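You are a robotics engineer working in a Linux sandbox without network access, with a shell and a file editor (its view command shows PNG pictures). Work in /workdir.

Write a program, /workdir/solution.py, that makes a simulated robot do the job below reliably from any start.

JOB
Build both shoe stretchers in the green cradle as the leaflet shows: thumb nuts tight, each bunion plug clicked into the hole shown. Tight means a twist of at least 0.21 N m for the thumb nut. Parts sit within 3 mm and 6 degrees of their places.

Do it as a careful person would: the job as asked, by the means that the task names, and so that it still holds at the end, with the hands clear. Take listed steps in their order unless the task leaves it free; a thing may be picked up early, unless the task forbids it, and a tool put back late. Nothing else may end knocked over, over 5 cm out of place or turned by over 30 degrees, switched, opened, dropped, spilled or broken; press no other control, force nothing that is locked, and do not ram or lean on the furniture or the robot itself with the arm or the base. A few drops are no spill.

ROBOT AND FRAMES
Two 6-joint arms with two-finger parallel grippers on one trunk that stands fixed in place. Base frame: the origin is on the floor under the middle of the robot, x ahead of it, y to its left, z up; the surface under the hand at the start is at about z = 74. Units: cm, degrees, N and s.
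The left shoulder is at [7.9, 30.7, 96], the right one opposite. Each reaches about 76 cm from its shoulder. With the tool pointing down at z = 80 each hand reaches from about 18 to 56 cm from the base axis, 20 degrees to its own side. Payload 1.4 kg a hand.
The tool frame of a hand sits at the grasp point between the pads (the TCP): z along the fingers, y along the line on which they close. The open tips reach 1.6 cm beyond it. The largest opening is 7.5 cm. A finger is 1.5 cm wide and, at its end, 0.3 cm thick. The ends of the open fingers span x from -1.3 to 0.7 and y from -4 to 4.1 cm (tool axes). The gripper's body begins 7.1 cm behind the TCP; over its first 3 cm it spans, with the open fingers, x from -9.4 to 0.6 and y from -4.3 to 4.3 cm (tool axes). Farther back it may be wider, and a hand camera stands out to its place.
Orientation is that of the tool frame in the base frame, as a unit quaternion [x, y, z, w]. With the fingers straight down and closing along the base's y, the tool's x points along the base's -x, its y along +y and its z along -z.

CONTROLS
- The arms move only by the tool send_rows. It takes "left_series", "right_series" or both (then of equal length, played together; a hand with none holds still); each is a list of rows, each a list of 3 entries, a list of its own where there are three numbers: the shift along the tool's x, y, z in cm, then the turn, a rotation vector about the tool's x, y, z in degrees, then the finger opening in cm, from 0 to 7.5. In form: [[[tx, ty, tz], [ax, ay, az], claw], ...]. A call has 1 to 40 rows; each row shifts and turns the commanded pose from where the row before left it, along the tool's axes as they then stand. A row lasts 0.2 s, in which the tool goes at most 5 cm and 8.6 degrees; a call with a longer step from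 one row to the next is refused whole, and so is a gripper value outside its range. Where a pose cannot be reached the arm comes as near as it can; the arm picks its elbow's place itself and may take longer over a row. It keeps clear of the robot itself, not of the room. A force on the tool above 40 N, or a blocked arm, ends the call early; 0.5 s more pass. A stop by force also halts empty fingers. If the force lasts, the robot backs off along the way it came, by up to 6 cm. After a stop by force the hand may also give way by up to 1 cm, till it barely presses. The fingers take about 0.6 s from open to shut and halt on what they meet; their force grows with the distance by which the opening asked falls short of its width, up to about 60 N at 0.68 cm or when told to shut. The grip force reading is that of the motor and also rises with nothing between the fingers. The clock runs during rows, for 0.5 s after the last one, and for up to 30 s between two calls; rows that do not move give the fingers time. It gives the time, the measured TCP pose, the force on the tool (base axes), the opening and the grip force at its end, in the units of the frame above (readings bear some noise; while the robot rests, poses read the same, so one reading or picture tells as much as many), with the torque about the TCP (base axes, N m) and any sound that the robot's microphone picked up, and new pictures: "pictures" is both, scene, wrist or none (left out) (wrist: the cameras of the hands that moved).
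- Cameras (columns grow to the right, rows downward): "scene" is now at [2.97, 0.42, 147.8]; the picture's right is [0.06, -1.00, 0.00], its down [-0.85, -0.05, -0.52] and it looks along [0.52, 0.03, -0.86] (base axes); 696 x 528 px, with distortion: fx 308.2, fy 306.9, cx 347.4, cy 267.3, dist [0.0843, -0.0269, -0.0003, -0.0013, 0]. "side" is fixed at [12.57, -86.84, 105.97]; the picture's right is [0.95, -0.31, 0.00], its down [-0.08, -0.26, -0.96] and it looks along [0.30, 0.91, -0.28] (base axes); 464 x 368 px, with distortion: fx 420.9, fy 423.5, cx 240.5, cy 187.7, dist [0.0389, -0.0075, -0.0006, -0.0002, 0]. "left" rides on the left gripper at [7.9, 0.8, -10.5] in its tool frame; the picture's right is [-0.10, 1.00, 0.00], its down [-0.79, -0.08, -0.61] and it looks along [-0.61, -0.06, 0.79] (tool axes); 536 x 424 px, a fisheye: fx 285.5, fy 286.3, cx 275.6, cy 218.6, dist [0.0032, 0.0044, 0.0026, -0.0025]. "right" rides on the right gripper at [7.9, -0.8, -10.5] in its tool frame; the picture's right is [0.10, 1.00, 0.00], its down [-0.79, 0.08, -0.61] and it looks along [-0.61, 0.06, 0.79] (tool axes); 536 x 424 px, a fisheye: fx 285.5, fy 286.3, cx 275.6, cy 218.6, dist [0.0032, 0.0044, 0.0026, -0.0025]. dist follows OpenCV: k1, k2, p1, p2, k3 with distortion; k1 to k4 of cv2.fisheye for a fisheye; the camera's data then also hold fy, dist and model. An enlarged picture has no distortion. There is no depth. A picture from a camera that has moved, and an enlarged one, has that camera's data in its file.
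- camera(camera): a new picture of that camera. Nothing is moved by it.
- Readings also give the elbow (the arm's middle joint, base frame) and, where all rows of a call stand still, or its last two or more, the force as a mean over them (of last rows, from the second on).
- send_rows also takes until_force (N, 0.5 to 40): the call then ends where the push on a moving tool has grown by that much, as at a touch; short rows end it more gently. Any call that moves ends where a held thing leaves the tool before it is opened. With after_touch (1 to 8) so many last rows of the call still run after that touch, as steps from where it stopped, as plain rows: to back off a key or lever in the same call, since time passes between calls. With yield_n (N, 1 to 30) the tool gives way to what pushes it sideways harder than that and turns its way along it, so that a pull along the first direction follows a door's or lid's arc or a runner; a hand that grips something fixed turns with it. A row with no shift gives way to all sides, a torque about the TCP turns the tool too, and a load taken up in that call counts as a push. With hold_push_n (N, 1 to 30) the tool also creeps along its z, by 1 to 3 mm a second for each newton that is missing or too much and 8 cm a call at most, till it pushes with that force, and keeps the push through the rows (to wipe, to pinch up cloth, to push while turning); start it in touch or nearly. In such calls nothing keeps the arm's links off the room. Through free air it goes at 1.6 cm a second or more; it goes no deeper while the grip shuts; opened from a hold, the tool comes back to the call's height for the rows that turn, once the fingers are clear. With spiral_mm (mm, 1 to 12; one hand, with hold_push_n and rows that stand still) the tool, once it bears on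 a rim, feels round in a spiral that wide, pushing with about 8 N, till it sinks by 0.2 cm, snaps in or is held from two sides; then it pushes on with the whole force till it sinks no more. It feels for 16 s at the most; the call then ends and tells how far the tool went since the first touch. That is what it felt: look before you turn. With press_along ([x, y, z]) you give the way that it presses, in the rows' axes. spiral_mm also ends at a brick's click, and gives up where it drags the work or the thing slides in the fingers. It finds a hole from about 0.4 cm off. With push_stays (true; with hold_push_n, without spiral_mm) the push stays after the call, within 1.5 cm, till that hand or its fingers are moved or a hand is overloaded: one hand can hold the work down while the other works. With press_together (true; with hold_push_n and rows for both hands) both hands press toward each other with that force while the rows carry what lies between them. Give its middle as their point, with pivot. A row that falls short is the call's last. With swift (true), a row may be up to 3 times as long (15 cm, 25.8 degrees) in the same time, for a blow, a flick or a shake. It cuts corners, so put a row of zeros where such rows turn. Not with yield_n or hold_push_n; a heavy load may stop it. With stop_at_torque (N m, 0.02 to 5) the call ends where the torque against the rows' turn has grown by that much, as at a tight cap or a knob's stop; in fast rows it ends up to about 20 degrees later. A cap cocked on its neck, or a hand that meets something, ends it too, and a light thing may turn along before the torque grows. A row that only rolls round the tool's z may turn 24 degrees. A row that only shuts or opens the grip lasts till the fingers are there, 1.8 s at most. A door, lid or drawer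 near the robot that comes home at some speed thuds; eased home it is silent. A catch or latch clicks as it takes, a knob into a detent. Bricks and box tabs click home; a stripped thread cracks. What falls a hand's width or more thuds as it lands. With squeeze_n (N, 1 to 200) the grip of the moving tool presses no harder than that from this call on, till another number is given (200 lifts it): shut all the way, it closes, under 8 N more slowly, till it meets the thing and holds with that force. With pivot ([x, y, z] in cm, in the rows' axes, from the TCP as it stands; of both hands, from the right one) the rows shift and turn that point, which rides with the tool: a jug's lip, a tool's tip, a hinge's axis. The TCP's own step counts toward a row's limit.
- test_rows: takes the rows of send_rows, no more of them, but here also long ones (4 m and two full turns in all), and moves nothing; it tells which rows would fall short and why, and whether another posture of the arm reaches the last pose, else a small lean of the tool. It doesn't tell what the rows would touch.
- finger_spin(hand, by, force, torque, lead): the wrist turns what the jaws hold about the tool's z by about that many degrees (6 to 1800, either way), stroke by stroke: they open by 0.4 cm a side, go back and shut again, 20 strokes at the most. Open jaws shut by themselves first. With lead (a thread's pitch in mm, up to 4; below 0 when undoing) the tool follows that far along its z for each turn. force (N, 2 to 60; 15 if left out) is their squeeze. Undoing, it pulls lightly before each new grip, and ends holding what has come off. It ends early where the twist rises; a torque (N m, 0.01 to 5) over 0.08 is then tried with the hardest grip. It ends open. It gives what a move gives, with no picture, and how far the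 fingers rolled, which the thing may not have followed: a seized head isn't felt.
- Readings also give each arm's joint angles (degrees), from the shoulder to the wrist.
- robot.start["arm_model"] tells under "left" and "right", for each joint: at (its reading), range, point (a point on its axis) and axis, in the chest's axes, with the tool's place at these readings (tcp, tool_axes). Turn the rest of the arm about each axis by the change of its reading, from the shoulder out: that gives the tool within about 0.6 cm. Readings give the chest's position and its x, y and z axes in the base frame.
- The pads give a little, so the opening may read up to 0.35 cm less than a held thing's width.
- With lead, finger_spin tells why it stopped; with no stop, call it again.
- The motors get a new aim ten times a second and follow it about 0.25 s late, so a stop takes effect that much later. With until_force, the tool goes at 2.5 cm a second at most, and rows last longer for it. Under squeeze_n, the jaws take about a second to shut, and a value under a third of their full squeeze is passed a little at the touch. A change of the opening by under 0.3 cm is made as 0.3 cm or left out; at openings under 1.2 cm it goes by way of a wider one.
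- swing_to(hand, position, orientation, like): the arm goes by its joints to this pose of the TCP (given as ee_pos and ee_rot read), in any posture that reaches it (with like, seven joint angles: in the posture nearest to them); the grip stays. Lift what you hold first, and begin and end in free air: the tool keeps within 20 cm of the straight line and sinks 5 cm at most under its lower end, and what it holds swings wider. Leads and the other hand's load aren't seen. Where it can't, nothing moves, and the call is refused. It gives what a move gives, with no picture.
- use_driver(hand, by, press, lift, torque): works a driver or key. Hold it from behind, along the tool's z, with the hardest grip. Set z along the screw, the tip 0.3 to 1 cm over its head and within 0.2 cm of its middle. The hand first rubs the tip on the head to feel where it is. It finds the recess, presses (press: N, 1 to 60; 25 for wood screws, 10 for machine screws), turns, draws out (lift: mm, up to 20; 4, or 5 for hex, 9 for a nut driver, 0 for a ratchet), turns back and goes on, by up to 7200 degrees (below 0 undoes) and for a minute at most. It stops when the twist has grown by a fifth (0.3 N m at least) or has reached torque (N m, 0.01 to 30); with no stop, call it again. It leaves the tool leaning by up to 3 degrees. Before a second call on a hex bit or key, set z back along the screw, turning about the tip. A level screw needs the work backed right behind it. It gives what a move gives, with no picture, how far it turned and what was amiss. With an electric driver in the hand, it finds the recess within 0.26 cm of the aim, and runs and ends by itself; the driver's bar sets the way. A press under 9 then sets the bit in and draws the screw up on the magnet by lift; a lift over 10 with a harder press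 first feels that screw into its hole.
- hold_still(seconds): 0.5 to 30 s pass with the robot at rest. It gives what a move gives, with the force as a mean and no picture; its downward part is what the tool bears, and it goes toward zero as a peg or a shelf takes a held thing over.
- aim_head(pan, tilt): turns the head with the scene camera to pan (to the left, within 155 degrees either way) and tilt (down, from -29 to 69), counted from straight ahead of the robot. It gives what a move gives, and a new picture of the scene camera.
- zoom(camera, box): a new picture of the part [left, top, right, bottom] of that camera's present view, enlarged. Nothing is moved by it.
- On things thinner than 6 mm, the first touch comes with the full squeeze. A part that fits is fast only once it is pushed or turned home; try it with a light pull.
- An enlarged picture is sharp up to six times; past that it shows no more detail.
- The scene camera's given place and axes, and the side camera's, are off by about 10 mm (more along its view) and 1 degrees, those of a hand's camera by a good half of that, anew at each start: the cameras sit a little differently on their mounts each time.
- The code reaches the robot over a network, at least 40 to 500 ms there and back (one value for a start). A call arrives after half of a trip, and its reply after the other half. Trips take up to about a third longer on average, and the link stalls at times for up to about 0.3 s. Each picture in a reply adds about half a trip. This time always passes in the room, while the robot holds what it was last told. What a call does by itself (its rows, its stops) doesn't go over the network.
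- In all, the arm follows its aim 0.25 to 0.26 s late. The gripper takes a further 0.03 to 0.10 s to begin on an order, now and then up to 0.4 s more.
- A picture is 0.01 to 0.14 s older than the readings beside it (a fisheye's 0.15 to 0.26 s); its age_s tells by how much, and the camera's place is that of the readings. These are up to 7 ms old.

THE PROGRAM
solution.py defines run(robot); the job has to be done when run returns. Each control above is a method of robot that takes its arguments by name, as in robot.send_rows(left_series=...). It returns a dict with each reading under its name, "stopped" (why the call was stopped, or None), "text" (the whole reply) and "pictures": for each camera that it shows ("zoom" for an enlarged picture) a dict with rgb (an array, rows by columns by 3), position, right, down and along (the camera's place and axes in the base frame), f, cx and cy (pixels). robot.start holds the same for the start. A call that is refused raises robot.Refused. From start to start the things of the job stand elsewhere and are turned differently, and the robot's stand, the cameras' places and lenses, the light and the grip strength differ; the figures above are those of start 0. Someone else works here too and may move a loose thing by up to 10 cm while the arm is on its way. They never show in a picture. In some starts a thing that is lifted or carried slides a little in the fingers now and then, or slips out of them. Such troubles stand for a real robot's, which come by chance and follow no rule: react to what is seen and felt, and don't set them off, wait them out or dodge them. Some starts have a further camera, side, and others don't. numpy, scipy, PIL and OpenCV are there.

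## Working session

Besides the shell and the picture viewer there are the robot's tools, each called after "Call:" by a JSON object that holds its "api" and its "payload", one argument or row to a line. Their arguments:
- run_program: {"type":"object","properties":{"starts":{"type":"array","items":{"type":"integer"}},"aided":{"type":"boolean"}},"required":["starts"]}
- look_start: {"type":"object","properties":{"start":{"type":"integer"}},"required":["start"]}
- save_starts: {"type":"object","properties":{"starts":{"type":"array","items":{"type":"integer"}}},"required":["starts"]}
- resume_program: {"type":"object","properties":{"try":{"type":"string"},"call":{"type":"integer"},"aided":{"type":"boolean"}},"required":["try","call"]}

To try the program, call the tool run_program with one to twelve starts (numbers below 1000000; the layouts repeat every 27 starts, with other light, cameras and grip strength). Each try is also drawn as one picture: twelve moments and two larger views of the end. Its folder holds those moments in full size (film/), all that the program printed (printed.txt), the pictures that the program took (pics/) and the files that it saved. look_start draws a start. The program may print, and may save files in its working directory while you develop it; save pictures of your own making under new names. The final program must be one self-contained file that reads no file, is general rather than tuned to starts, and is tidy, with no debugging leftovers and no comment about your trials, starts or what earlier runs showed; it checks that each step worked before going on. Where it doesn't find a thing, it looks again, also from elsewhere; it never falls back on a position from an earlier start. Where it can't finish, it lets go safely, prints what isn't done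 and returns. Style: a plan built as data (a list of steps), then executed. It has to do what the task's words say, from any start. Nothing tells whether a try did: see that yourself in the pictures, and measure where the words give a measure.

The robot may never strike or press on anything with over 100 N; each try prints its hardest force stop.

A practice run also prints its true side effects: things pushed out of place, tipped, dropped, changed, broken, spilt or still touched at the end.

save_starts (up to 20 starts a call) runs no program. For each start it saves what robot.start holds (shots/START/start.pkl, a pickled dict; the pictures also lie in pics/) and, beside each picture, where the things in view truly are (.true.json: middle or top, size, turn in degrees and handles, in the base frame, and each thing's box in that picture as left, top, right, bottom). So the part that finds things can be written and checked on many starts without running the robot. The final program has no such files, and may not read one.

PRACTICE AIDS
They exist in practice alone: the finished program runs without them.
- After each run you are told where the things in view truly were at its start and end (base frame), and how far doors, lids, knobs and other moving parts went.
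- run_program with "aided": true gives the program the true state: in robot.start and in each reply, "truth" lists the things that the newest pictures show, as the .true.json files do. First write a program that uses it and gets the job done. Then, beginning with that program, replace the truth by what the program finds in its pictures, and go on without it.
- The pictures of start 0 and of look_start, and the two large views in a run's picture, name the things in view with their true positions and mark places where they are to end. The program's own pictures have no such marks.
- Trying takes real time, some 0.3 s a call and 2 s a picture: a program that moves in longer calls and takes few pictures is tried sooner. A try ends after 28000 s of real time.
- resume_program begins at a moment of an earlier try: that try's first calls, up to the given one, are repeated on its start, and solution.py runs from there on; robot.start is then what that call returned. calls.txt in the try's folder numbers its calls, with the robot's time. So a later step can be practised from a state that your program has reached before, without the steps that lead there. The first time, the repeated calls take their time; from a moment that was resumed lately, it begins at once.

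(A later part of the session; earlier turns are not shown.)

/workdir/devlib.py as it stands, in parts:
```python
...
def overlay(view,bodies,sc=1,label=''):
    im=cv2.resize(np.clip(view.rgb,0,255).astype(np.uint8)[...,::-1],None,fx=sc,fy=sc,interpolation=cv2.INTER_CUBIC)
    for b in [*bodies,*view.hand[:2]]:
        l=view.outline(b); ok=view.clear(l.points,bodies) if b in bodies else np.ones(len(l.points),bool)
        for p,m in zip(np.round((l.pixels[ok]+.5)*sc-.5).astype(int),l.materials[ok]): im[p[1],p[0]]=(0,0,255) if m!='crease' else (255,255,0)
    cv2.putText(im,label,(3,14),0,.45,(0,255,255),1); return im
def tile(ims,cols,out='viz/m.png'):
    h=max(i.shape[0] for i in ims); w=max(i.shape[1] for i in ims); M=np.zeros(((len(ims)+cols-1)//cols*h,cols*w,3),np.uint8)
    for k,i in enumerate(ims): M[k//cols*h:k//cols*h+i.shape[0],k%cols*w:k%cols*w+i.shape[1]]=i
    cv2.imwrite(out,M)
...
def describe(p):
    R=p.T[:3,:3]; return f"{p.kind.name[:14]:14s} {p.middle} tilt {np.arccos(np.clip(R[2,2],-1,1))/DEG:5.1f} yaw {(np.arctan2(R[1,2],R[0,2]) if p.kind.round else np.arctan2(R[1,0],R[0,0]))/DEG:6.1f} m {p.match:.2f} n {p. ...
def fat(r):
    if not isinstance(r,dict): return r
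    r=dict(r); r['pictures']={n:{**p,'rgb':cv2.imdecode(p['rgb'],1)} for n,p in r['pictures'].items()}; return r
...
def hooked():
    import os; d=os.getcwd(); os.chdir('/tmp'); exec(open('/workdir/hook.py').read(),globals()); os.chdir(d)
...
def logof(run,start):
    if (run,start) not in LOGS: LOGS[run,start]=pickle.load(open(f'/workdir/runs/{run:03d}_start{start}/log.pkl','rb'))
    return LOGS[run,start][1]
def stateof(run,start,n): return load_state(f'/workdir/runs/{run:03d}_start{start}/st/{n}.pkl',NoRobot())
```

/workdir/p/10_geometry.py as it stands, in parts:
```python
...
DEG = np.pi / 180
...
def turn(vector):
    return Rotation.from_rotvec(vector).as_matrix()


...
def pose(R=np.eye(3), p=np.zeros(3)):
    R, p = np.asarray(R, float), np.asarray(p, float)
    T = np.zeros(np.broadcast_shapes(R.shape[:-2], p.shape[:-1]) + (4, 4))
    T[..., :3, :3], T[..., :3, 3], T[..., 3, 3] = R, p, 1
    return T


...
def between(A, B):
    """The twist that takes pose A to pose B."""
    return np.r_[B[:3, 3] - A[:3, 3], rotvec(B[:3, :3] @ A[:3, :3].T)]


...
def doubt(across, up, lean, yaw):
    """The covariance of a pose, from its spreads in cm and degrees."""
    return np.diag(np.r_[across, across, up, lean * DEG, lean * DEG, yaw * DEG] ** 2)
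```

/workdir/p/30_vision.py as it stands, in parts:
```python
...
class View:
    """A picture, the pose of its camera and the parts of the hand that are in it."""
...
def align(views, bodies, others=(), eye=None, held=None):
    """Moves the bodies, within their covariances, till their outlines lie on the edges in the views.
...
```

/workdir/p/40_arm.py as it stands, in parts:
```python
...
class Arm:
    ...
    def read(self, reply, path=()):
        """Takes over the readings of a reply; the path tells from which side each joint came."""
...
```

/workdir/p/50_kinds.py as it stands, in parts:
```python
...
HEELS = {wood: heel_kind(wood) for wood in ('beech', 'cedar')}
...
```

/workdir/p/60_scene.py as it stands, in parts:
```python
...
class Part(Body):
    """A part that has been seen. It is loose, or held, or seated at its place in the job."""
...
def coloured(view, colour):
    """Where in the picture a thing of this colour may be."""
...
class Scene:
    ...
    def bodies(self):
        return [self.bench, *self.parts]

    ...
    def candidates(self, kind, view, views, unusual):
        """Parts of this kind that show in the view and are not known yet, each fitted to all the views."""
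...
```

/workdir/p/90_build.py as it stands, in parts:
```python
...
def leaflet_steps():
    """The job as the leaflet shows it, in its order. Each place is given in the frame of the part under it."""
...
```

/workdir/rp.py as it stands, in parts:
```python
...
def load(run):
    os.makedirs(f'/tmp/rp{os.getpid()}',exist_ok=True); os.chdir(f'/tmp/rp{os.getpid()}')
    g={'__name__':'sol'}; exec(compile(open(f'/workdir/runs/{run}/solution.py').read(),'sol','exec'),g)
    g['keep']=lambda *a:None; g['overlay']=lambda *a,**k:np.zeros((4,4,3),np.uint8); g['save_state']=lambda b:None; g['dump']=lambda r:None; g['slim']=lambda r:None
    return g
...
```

View /workdir/viz/m.png

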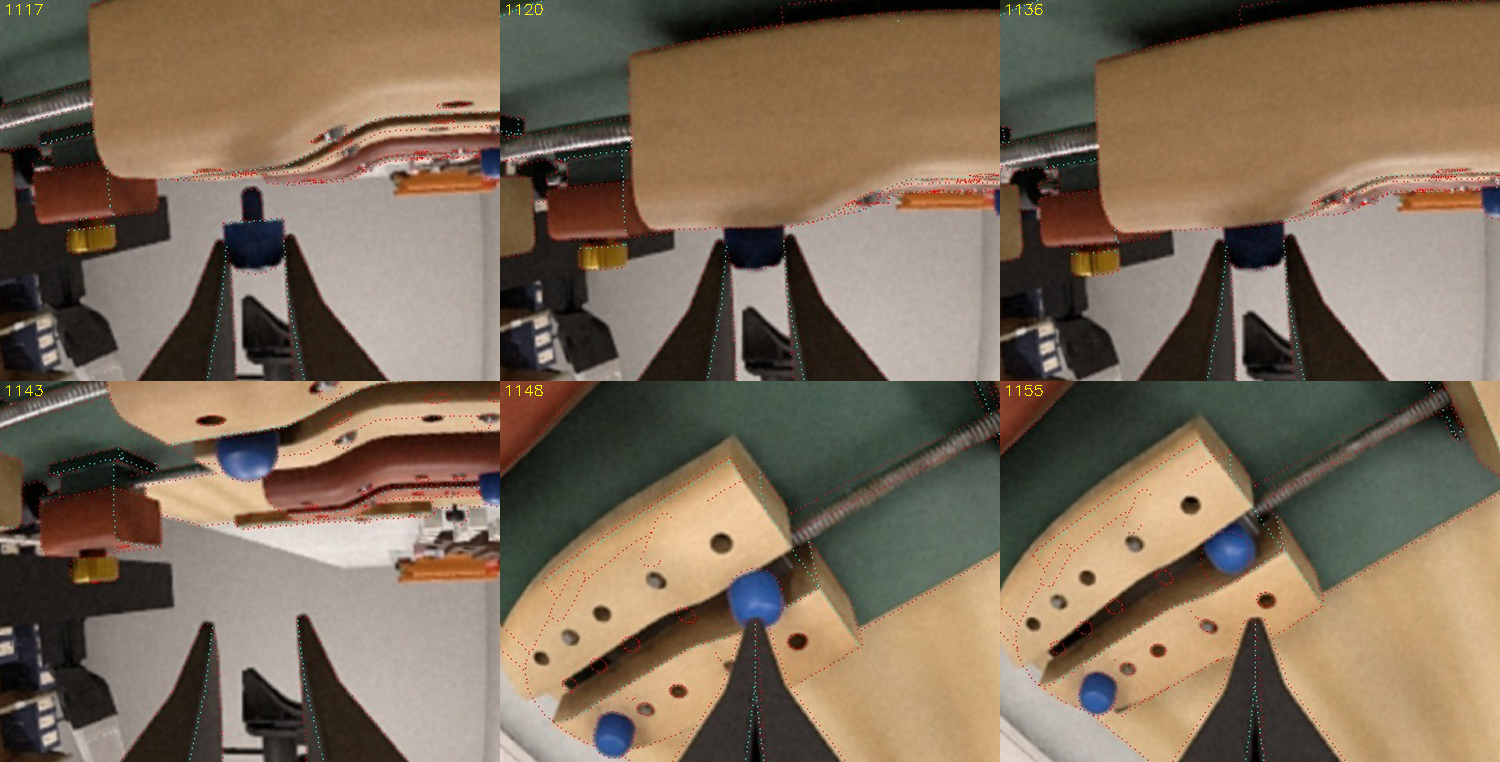

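```bash
cd /workdir && cat > w3.py <<'EOF'
exec(open('devlib.py').read()); hooked()
b=stateof(43,1,403); L=logof(43,1)
print([(i+1,L[i][0]) for i in range(394,404)])
views=[View(fat(L[i][2])['pictures']['zoom']) for i in (401,402)]
for v in views: v.T=b.head.T
sc=b.scene; sc.parts=[p for p in sc.parts if p.kind is not HEELS['beech']]
kind=HEELS['beech']
import builtins
for v in views:
    for p in sc.candidates(kind,v,views,False): print(describe(p))
true=Part(kind,pose(turn(-71*DEG*Z),[-13.1,35.4,0]),doubt(.3,.1,1,3)); align(views,[true],sc.bodies()); print('true',describe(true))
m=coloured(views[0],'beech')
a=overlay(views[0],[true,*sc.bodies()],1); c=a.copy(); c[m]=c[m]//2+(0,100,0)
tile([a,c],2)
EOF
python3 w3.py
```

```text
[(395, 'send_rows'), (396, 'send_rows'), (397, 'swing_to'), (398, 'send_rows'), (399, 'send_rows'), (400, 'swing_to'), (401, 'send_rows'), (402, 'zoom'), (403, 'zoom'), (404, 'swing_to')]
beech heel blo [3.97 3.82 6.91] tilt  14.1 yaw  173.2 m 0.55 n 245
true beech heel blo [-13.02  35.46   1.4 ] tilt   0.5 yaw  -71.5 m 0.73 n 137
```

View /workdir/viz/m.png

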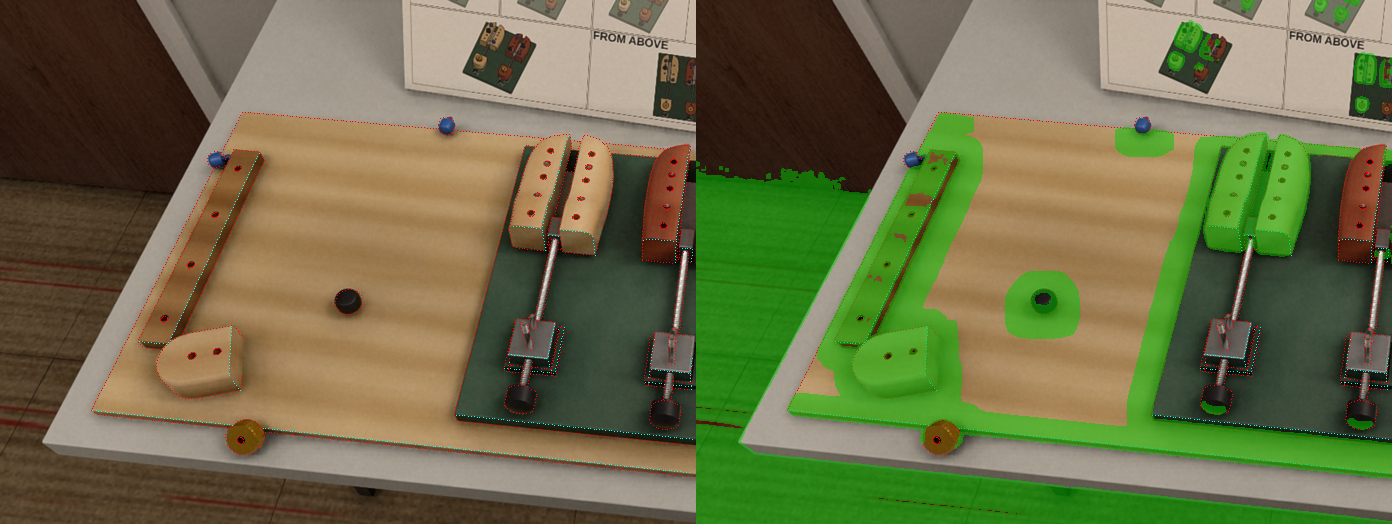

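```bash
cd /workdir && awk '/^\[926\]/{f=1} f' runs/043_start5/dev.txt | cut -c1-200 | sed -n 1,26p; echo; awk '/^\[910\]/{f=1} f' runs/043_start8/dev.txt | cut -c1-200 | sed -n 1,44p; grep -A18 "survey" runs/043_start5/dev.txt | grep -E "large|survey"
```

```text
[926]   look l corr [-0.05 -0.04 -0.02  0.02  0.09 -0.08] b 0.76/423 
[926] ===== small bunion plug in the right cedar toe half clock 1678.3
[929]   look l corr [-0.04  0.08  0.01  0.05 -0.07  0.1 ] b 0.82/416 
[933]   look l corr [ 0.03  0.02 -0.12 -0.05 -0.23  0.09] b 0.74/519 
[934] examined small bunion p [12.46 40.87  0.78] tilt  91.4 yaw   84.2 m 0.69 n 72
[934] pick small bunion p [12.46 40.87  0.78] tilt  91.4 yaw   84.2 m 0.69 n 72 left STAGE [-7.42 16.21  0.8 ] price 22.6 lean 40 5 mid [0.  0.  0.3] aside 0.0
[937]   look l corr [-0.04  0.08  0.05  0.08 -0.11  0.07] b 0.76/260 
[939]   look l corr [-0.07  0.12  0.01  0.04 -0.07  0.07] b 0.75/301 
[941]   look l corr [-0.01  0.07  0.02  0.14 -0.07  0.07] b 0.67/331 
[943]   look l corr [-0.01 -0.06  0.01  0.03  0.01 -0.02] b 0.64/332 
[945]   look l corr [-0.03  0.11 -0.03  0.04 -0.03  0.07] b 0.70/322 
[947]   look l corr [ 0.    0.07  0.03  0.06 -0.07  0.06] b 0.70/320 
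[949]   look l corr [ 0.03 -0.06  0.02 -0.   -0.02 -0.04] b 0.68/326 
[954]   look l corr [-0.07  0.15 -0.   -0.01 -0.03  0.16] b 0.77/252 
[954] let go small bunion p [12.42 40.4   0.8 ] tilt  89.8 yaw  100.9 m 0.55 n 28 [48.43 -4.01]
[954] NOTE TROUBLE Trouble the fingers missed the small bunion plug | pick < bring < do < attempt
[961] ===== small bunion plug in the right cedar toe half clock 1726.2
[964]   look l corr [-0.03  0.04 -0.    0.   -0.06  0.09] b 0.82/419 
[968]   look l corr [ 0.02 -0.04 -0.15 -0.06 -0.01  0.22] b 0.70/529 
[969] examined small bunion p [12.47 40.43  0.69] tilt  92.3 yaw   73.0 m 0.68 n 44
[969] pick small bunion p [12.47 40.43  0.69] tilt  92.3 yaw   73.0 m 0.68 n 44 left STAGE [-7.42 16.21  0.8 ] price 25.3 lean 50 5 mid [0.  0.  0.3] aside -0.4
[972]   look l corr [-0.04 -0.    0.03  0.05 -0.05 -0.02] b 0.75/415 
[974]   look l corr [ 0.07 -0.04 -0.04 -0.04 -0.13 -0.04] b 0.69/517 
[976]   look l corr [-0.01  0.05 -0.    0.19  0.09  0.15] b 0.61/529 
[978]   look l corr [ 0.01 -0.05 -0.    0.02  0.05 -0.04] b 0.61/526 
[982]   look l corr [-0.04  0.1   0.02  0.02 -0.07  0.11] b 0.74/415 held m 0.57/43 vs grasp [0.01 0.05 0.04 0.08 0.   0.37]

[910]   look l corr [ 0.03 -0.   -0.02 -0.01  0.02 -0.08] b 0.74/430 
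[910] ===== small bunion plug in the right cedar toe half clock 1749.1
[913]   look l corr [-0.03  0.03 -0.04 -0.03  0.07 -0.  ] b 0.72/471 
[917]   look l corr [-0.02 -0.04  0.    0.13  0.    0.01] b 0.83/536 
[921]   look l corr [-0.02  0.01 -0.06 -0.15 -0.11  0.14] b 0.78/806 
[922] examined small bunion p [-4.72 37.97  0.79] tilt  90.8 yaw  143.2 m 0.71 n 60
[922] pick small bunion p [-4.72 37.97  0.79] tilt  90.8 yaw  143.2 m 0.71 n 60 left STAGE [ 4.58 16.21  0.8 ] price 25.2 lean 30 0 mid [0.  0.  0.5] aside -0.85
[925]   look l corr [ 0.   -0.02  0.01  0.07  0.03 -0.08] b 0.83/484 
[927]   look l corr [ 0.01 -0.04 -0.01  0.09  0.03 -0.06] b 0.83/467 
[929]   look l corr [-0.01  0.03  0.1   0.12 -0.04  0.01] b 0.70/453 
[931]   look l corr [ 0.01 -0.07 -0.03 -0.01  0.04 -0.09] b 0.71/455 
[933]   look l corr [ 0.07 -0.04  0.04  0.09 -0.1  -0.08] b 0.70/455 
[935]   look l corr [ 0.01 -0.04 -0.01 -0.    0.01 -0.05] b 0.70/453 
[937]   look l corr [ 0.01 -0.04  0.02  0.01  0.   -0.06] b 0.70/456 
[938] NOTE TROUBLE Trouble the hand does not get to the small bunion plug | pick < bring < do < attempt
[945] NOTE forgot small bunion p [-4.66 37.91  0.79] tilt  90.5 yaw  142.8 m 0.20 n 46
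[945] ===== small bunion plug in the right cedar toe half clock 1812.6
[948]   look l corr [-0.04  0.04 -0.03 -0.06  0.02  0.08] b 0.71/475 
[952]   look l corr [-0.03 -0.05  0.01  0.11  0.   -0.01] b 0.82/539 
[953] examined small bunion p [-3.81 38.04  0.81] tilt  53.4 yaw  174.0 m 0.63 n 85
[953] pick small bunion p [-3.81 38.04  0.81] tilt  53.4 yaw  174.0 m 0.63 n 85 left final price 9.6 lean 25 40 mid [0.  0.  0.8] aside 0.4
[956]   look l corr [-0.01  0.03 -0.   -0.1  -0.08  0.07] b 0.70/424 
[958]   look l corr [-0.02 -0.02 -0.04 -0.1   0.01 -0.03] b 0.71/404 
[960]   look l corr [ 0.    0.01 -0.03 -0.02 -0.02 -0.05] b 0.72/401 
[962]   look l corr [-0.   -0.01 -0.02 -0.06  0.   -0.01] b 0.71/406 
[964]   look l corr [-0.02 -0.03 -0.04 -0.08  0.03 -0.03] b 0.71/410 
[966]   look l corr [ 0.02 -0.02 -0.   -0.01 -0.03 -0.04] b 0.71/402 
[971]   look l corr [ 0.02 -0.05 -0.03 -0.1  -0.04 -0.04] b 0.66/430 
[971] let go small bunion p [-3.58 37.97  1.24] tilt  53.5 yaw  171.7 m 0.77 n 27 [46.54 -4.21]
[971] NOTE TROUBLE Trouble the fingers missed the small bunion plug | pick < bring < do < attempt
[978] ===== small bunion plug in the right cedar toe half clock 1861.6
[981]   look l corr [-0.04  0.01 -0.04 -0.08  0.08  0.07] b 0.67/551 
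[985]   look l corr [ 0.01 -0.07  0.02  0.12 -0.04 -0.07] b 0.82/531 
[986] examined small bunion p [-3.2  37.84  0.8 ] tilt  90.3 yaw  159.1 m 0.73 n 112
[986] pick small bunion p [-3.2  37.84  0.8 ] tilt  90.3 yaw  159.1 m 0.73 n 112 left STAGE [ -7.2 -16.5   0.8] price 20.9 lean 5 5 mid [0.  0.  0.5] aside -0.85
[989]   look l corr [-0.07  0.03 -0.   -0.07  0.13  0.1 ] b 0.64/649 
[991]   look l corr [-0.01  0.01 -0.01 -0.09 -0.04  0.05] b 0.63/551 
[993]   look l corr [ 0.05 -0.07 -0.   -0.01 -0.01 -0.12] b 0.62/479 
[995]   look l corr [-0.04  0.05  0.02  0.03  0.01  0.07] b 0.62/477 
[997]   look l corr [-0.04  0.03  0.   -0.02  0.03  0.02] b 0.64/458 
[999]   look l corr [ 0.01 -0.04 -0.07  0.    0.06 -0.08] b 0.63/459 
[1003]   look l corr [-0.11  0.16  0.    0.    0.02  0.18] b 0.60/695 held m 0.78/25 vs grasp [-0.02  0.02  0.01  0.01  0.13  0.07]
[1003] picked width 1.48 vs plan [ 0.14  0.02 -0.15  0.01  0.51  0.07]
[1006]   look l corr [-0.03  0.03 -0.06  0.16  0.08  0.04] b 0.67/601 held m 0.78/25 vs grasp [-0.02  0.02  0.01  0.01  0.16  0.06]
[46] survey 239 s; origin [45.   14.5  74.87]
[46]    large bunion p [-17.21  18.46   1.1 ] tilt   0.0 yaw  135.6 m 0.00 n 0
[46]    large bunion p [ -6.6  -25.24   0.97] tilt  38.9 yaw   66.4 m 0.00 n 0
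[46]    large bunion p [-17.9  -22.28   0.98] tilt  38.7 yaw   41.2 m 0.44 n 21
```

```bash
cd /workdir && cat > w5.py <<'EOF'
exec(open('devlib.py').read()); hooked()
steps=leaflet_steps(); home={}
for s in steps: home[s.name]=(home[s.base] if s.base else np.eye(4))@s.place
D={}
for st in (0,7,4,11,2,5,8,3,15):
    ns=sorted(int(f[:-4]) for f in os.listdir(f'runs/043_start{st}/st'))
    rows=[]
    for n in ns[6:]:
        top,memo,_=pickle.load(open(f'runs/043_start{st}/st/{n}.pkl','rb'))
        B=memo[top[1]][1]
        for k,v in B['placed'][1]:
            T=memo[v[1]][1]['T'][1]; d=between(home[k[1]],T)
            D.setdefault(k[1],{}).setdefault(st,[]).append([d[0],d[1],d[5]/DEG])
for s in steps[:8]:
    print(s.name)
    A=np.array([np.median(v,0) for v in D[s.name].values()]); M=np.array([np.abs(v).max(0) for v in D[s.name].values()])
    for k in range(3): print('   ','xyw'[k],A[:,k],'mean',A[:,k].mean().round(2),'| max',M[:,k])
for s in steps[8:]:
    A=np.array([np.median(v,0) for v in D[s.name].values()]); print(s.name,A.mean(0)[:2],A.std(0)[:2])
EOF
python3 w5.py
```

```text
beech spindle
    x [-0.    0.01  0.01  0.01  0.   -0.   -0.03 -0.01 -0.15] mean -0.02 | max [0.14 0.05 0.07 0.19 0.18 0.15 0.09 0.06 0.27]
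    y [ 0.06  0.    0.06 -0.    0.04  0.02  0.02  0.03 -0.07] mean 0.02 | max [0.13 0.15 0.15 0.17 0.12 0.18 0.16 0.28 0.48]
    w [-0.46 -0.41 -0.19 -0.2  -0.42 -0.38 -0.31  0.08 -5.68] mean -0.88 | max [1.01 1.06 0.73 0.81 1.26 0.94 0.75 0.85 6.91]
cedar spindle
    x [-0.01 -0.03 -0.03 -0.03 -0.03 -0.03 -0.01 -0.02 -0.02] mean -0.02 | max [0.08 0.1  0.09 0.24 0.12 0.1  0.15 0.13 0.11]
    y [-0.01  0.01  0.03  0.01 -0.06 -0.01  0.04 -0.   -0.  ] mean 0.0 | max [0.08 0.06 0.17 0.1  0.29 0.11 0.16 0.1  0.27]
    w [-0.01 -0.39 -0.34 -0.48 -0.24 -0.2  -0.39 -0.01 -0.05] mean -0.23 | max [0.77 0.97 0.98 1.33 1.06 0.9  0.71 0.88 2.21]
left beech toe half
    x [-0.04 -0.03 -0.01 -0.05 -0.04  0.03 -0.07 -0.04 -0.04] mean -0.03 | max [0.08 0.06 0.12 0.16 0.13 0.13 0.11 0.12 0.1 ]
    y [-0.04 -0.06 -0.   -0.06 -0.03 -0.07 -0.07 -0.08 -0.01] mean -0.05 | max [0.12 0.15 0.11 0.18 0.11 0.18 0.14 0.13 0.48]
    w [-1.42 -1.3  -1.93 -1.3  -1.34 -0.34 -1.31 -0.03 -0.35] mean -1.04 | max [2.22 1.74 2.12 1.93 1.99 1.06 1.83 1.53 2.1 ]
right beech toe half
    x [-0.09 -0.06 -0.08 -0.07 -0.04 -0.02 -0.09 -0.09 -0.04] mean -0.06 | max [0.12 0.11 0.14 0.1  0.14 0.13 0.15 0.14 0.27]
    y [-0.01  0.    0.01 -0.03 -0.04 -0.02 -0.05  0.    1.43] mean 0.14 | max [0.08 0.1  0.1  0.17 0.13 0.16 0.11 0.18 1.67]
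    w [-0.87 -0.81 -0.74 -0.46 -1.01 -0.56  0.06 -0.21 -0.53] mean -0.57 | max [1.44 1.89 1.55 1.22 1.65 0.96 0.96 0.62 3.85]
left cedar toe half
    x [-0.01 -0.07 -0.09 -0.03  0.01 -0.05 -0.05 -0.03 -0.05] mean -0.04 | max [0.09 0.11 0.15 0.09 0.09 0.11 0.13 0.08 0.15]
    y [-0.05 -0.06  0.05 -0.08 -0.06 -0.02 -0.03 -0.05 -0.1 ] mean -0.04 | max [0.18 0.19 0.11 0.2  0.22 0.15 0.19 0.18 0.55]
    w [-0.09 -0.62 -0.77 -0.29  0.15 -1.05 -0.3  -0.16 -1.52] mean -0.52 | max [1.85 1.05 1.21 1.05 0.88 2.04 0.98 0.66 2.02]
right cedar toe half
    x [-0.04 -0.1  -0.05 -0.06 -0.1  -0.06 -0.11 -0.09 -0.1 ] mean -0.08 | max [0.1  0.18 0.12 0.12 0.14 0.16 0.19 0.17 0.16]
    y [-0.    0.04  0.02 -0.02 -0.02  0.04  0.02 -0.03 -0.11] mean -0.01 | max [0.06 0.09 0.08 0.12 0.12 0.18 0.12 0.08 0.17]
    w [-0.2  -0.38 -0.04 -0.08 -0.51 -0.5  -0.59  0.9  -0.54] mean -0.21 | max [1.14 1.18 1.04 1.66 1.8  1.11 1.62 1.73 0.98]
beech heel block
    x [-0.04 -0.01 -0.03 -0.01 -0.06  0.04 -0.04  0.04  0.06] mean -0.01 | max [0.12 0.09 0.09 0.07 0.09 0.21 0.05 0.08 0.19]
    y [ 0.11  0.07  0.03  0.02  0.14  0.08 -0.01  0.08  0.07] mean 0.07 | max [0.18 0.14 0.08 0.17 0.23 0.18 0.12 0.15 0.31]
    w [-0.41 -0.03  0.03  0.23 -0.52 -0.12 -0.27 -0.52 -0.42] mean -0.22 | max [1.21 0.77 0.42 0.57 0.86 0.7  1.01 0.72 0.91]
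cedar heel block
    x [-0.07 -0.05  0.06 -0.05 -0.05 -0.03  0.05 -0.03 -0.06] mean -0.02 | max [0.1  0.08 0.1  0.09 0.12 0.11 0.07 0.08 0.09]
    y [0.06 0.11 0.14 0.04 0.03 0.05 0.1  0.08 0.01] mean 0.07 | max [0.14 0.19 0.17 0.2  0.13 0.14 0.17 0.12 0.11]
    w [ 0.46 -0.21 -0.7   0.11  0.15 -1.66 -0.61 -0.48 -0.04] mean -0.33 | max [1.07 0.58 0.82 0.38 0.21 1.85 0.74 0.77 0.73]
beech thumb nut [-0.    0.08] [0.02 0.04]
cedar thumb nut [0.   0.08] [0.03 0.03]
small bunion plug in the left beech toe half [-0.06 -0.11] [0.04 0.04]
small bunion plug in the left cedar toe half [-0.  -0.1] [0.06 0.05]
small bunion plug in the right beech toe half [-0.08  0.2 ] [0.04 0.58]
small bunion plug in the right cedar toe half [-0.09  0.02] [0.03 0.03]
large bunion plug in the left beech toe half [-0.   -0.02] [0.04 0.08]
large bunion plug in the right cedar toe half [-0.04 -0.02] [0.08 0.04]
large bunion plug in the left cedar toe half [-0.01  0.01] [0.1  0.08]
```

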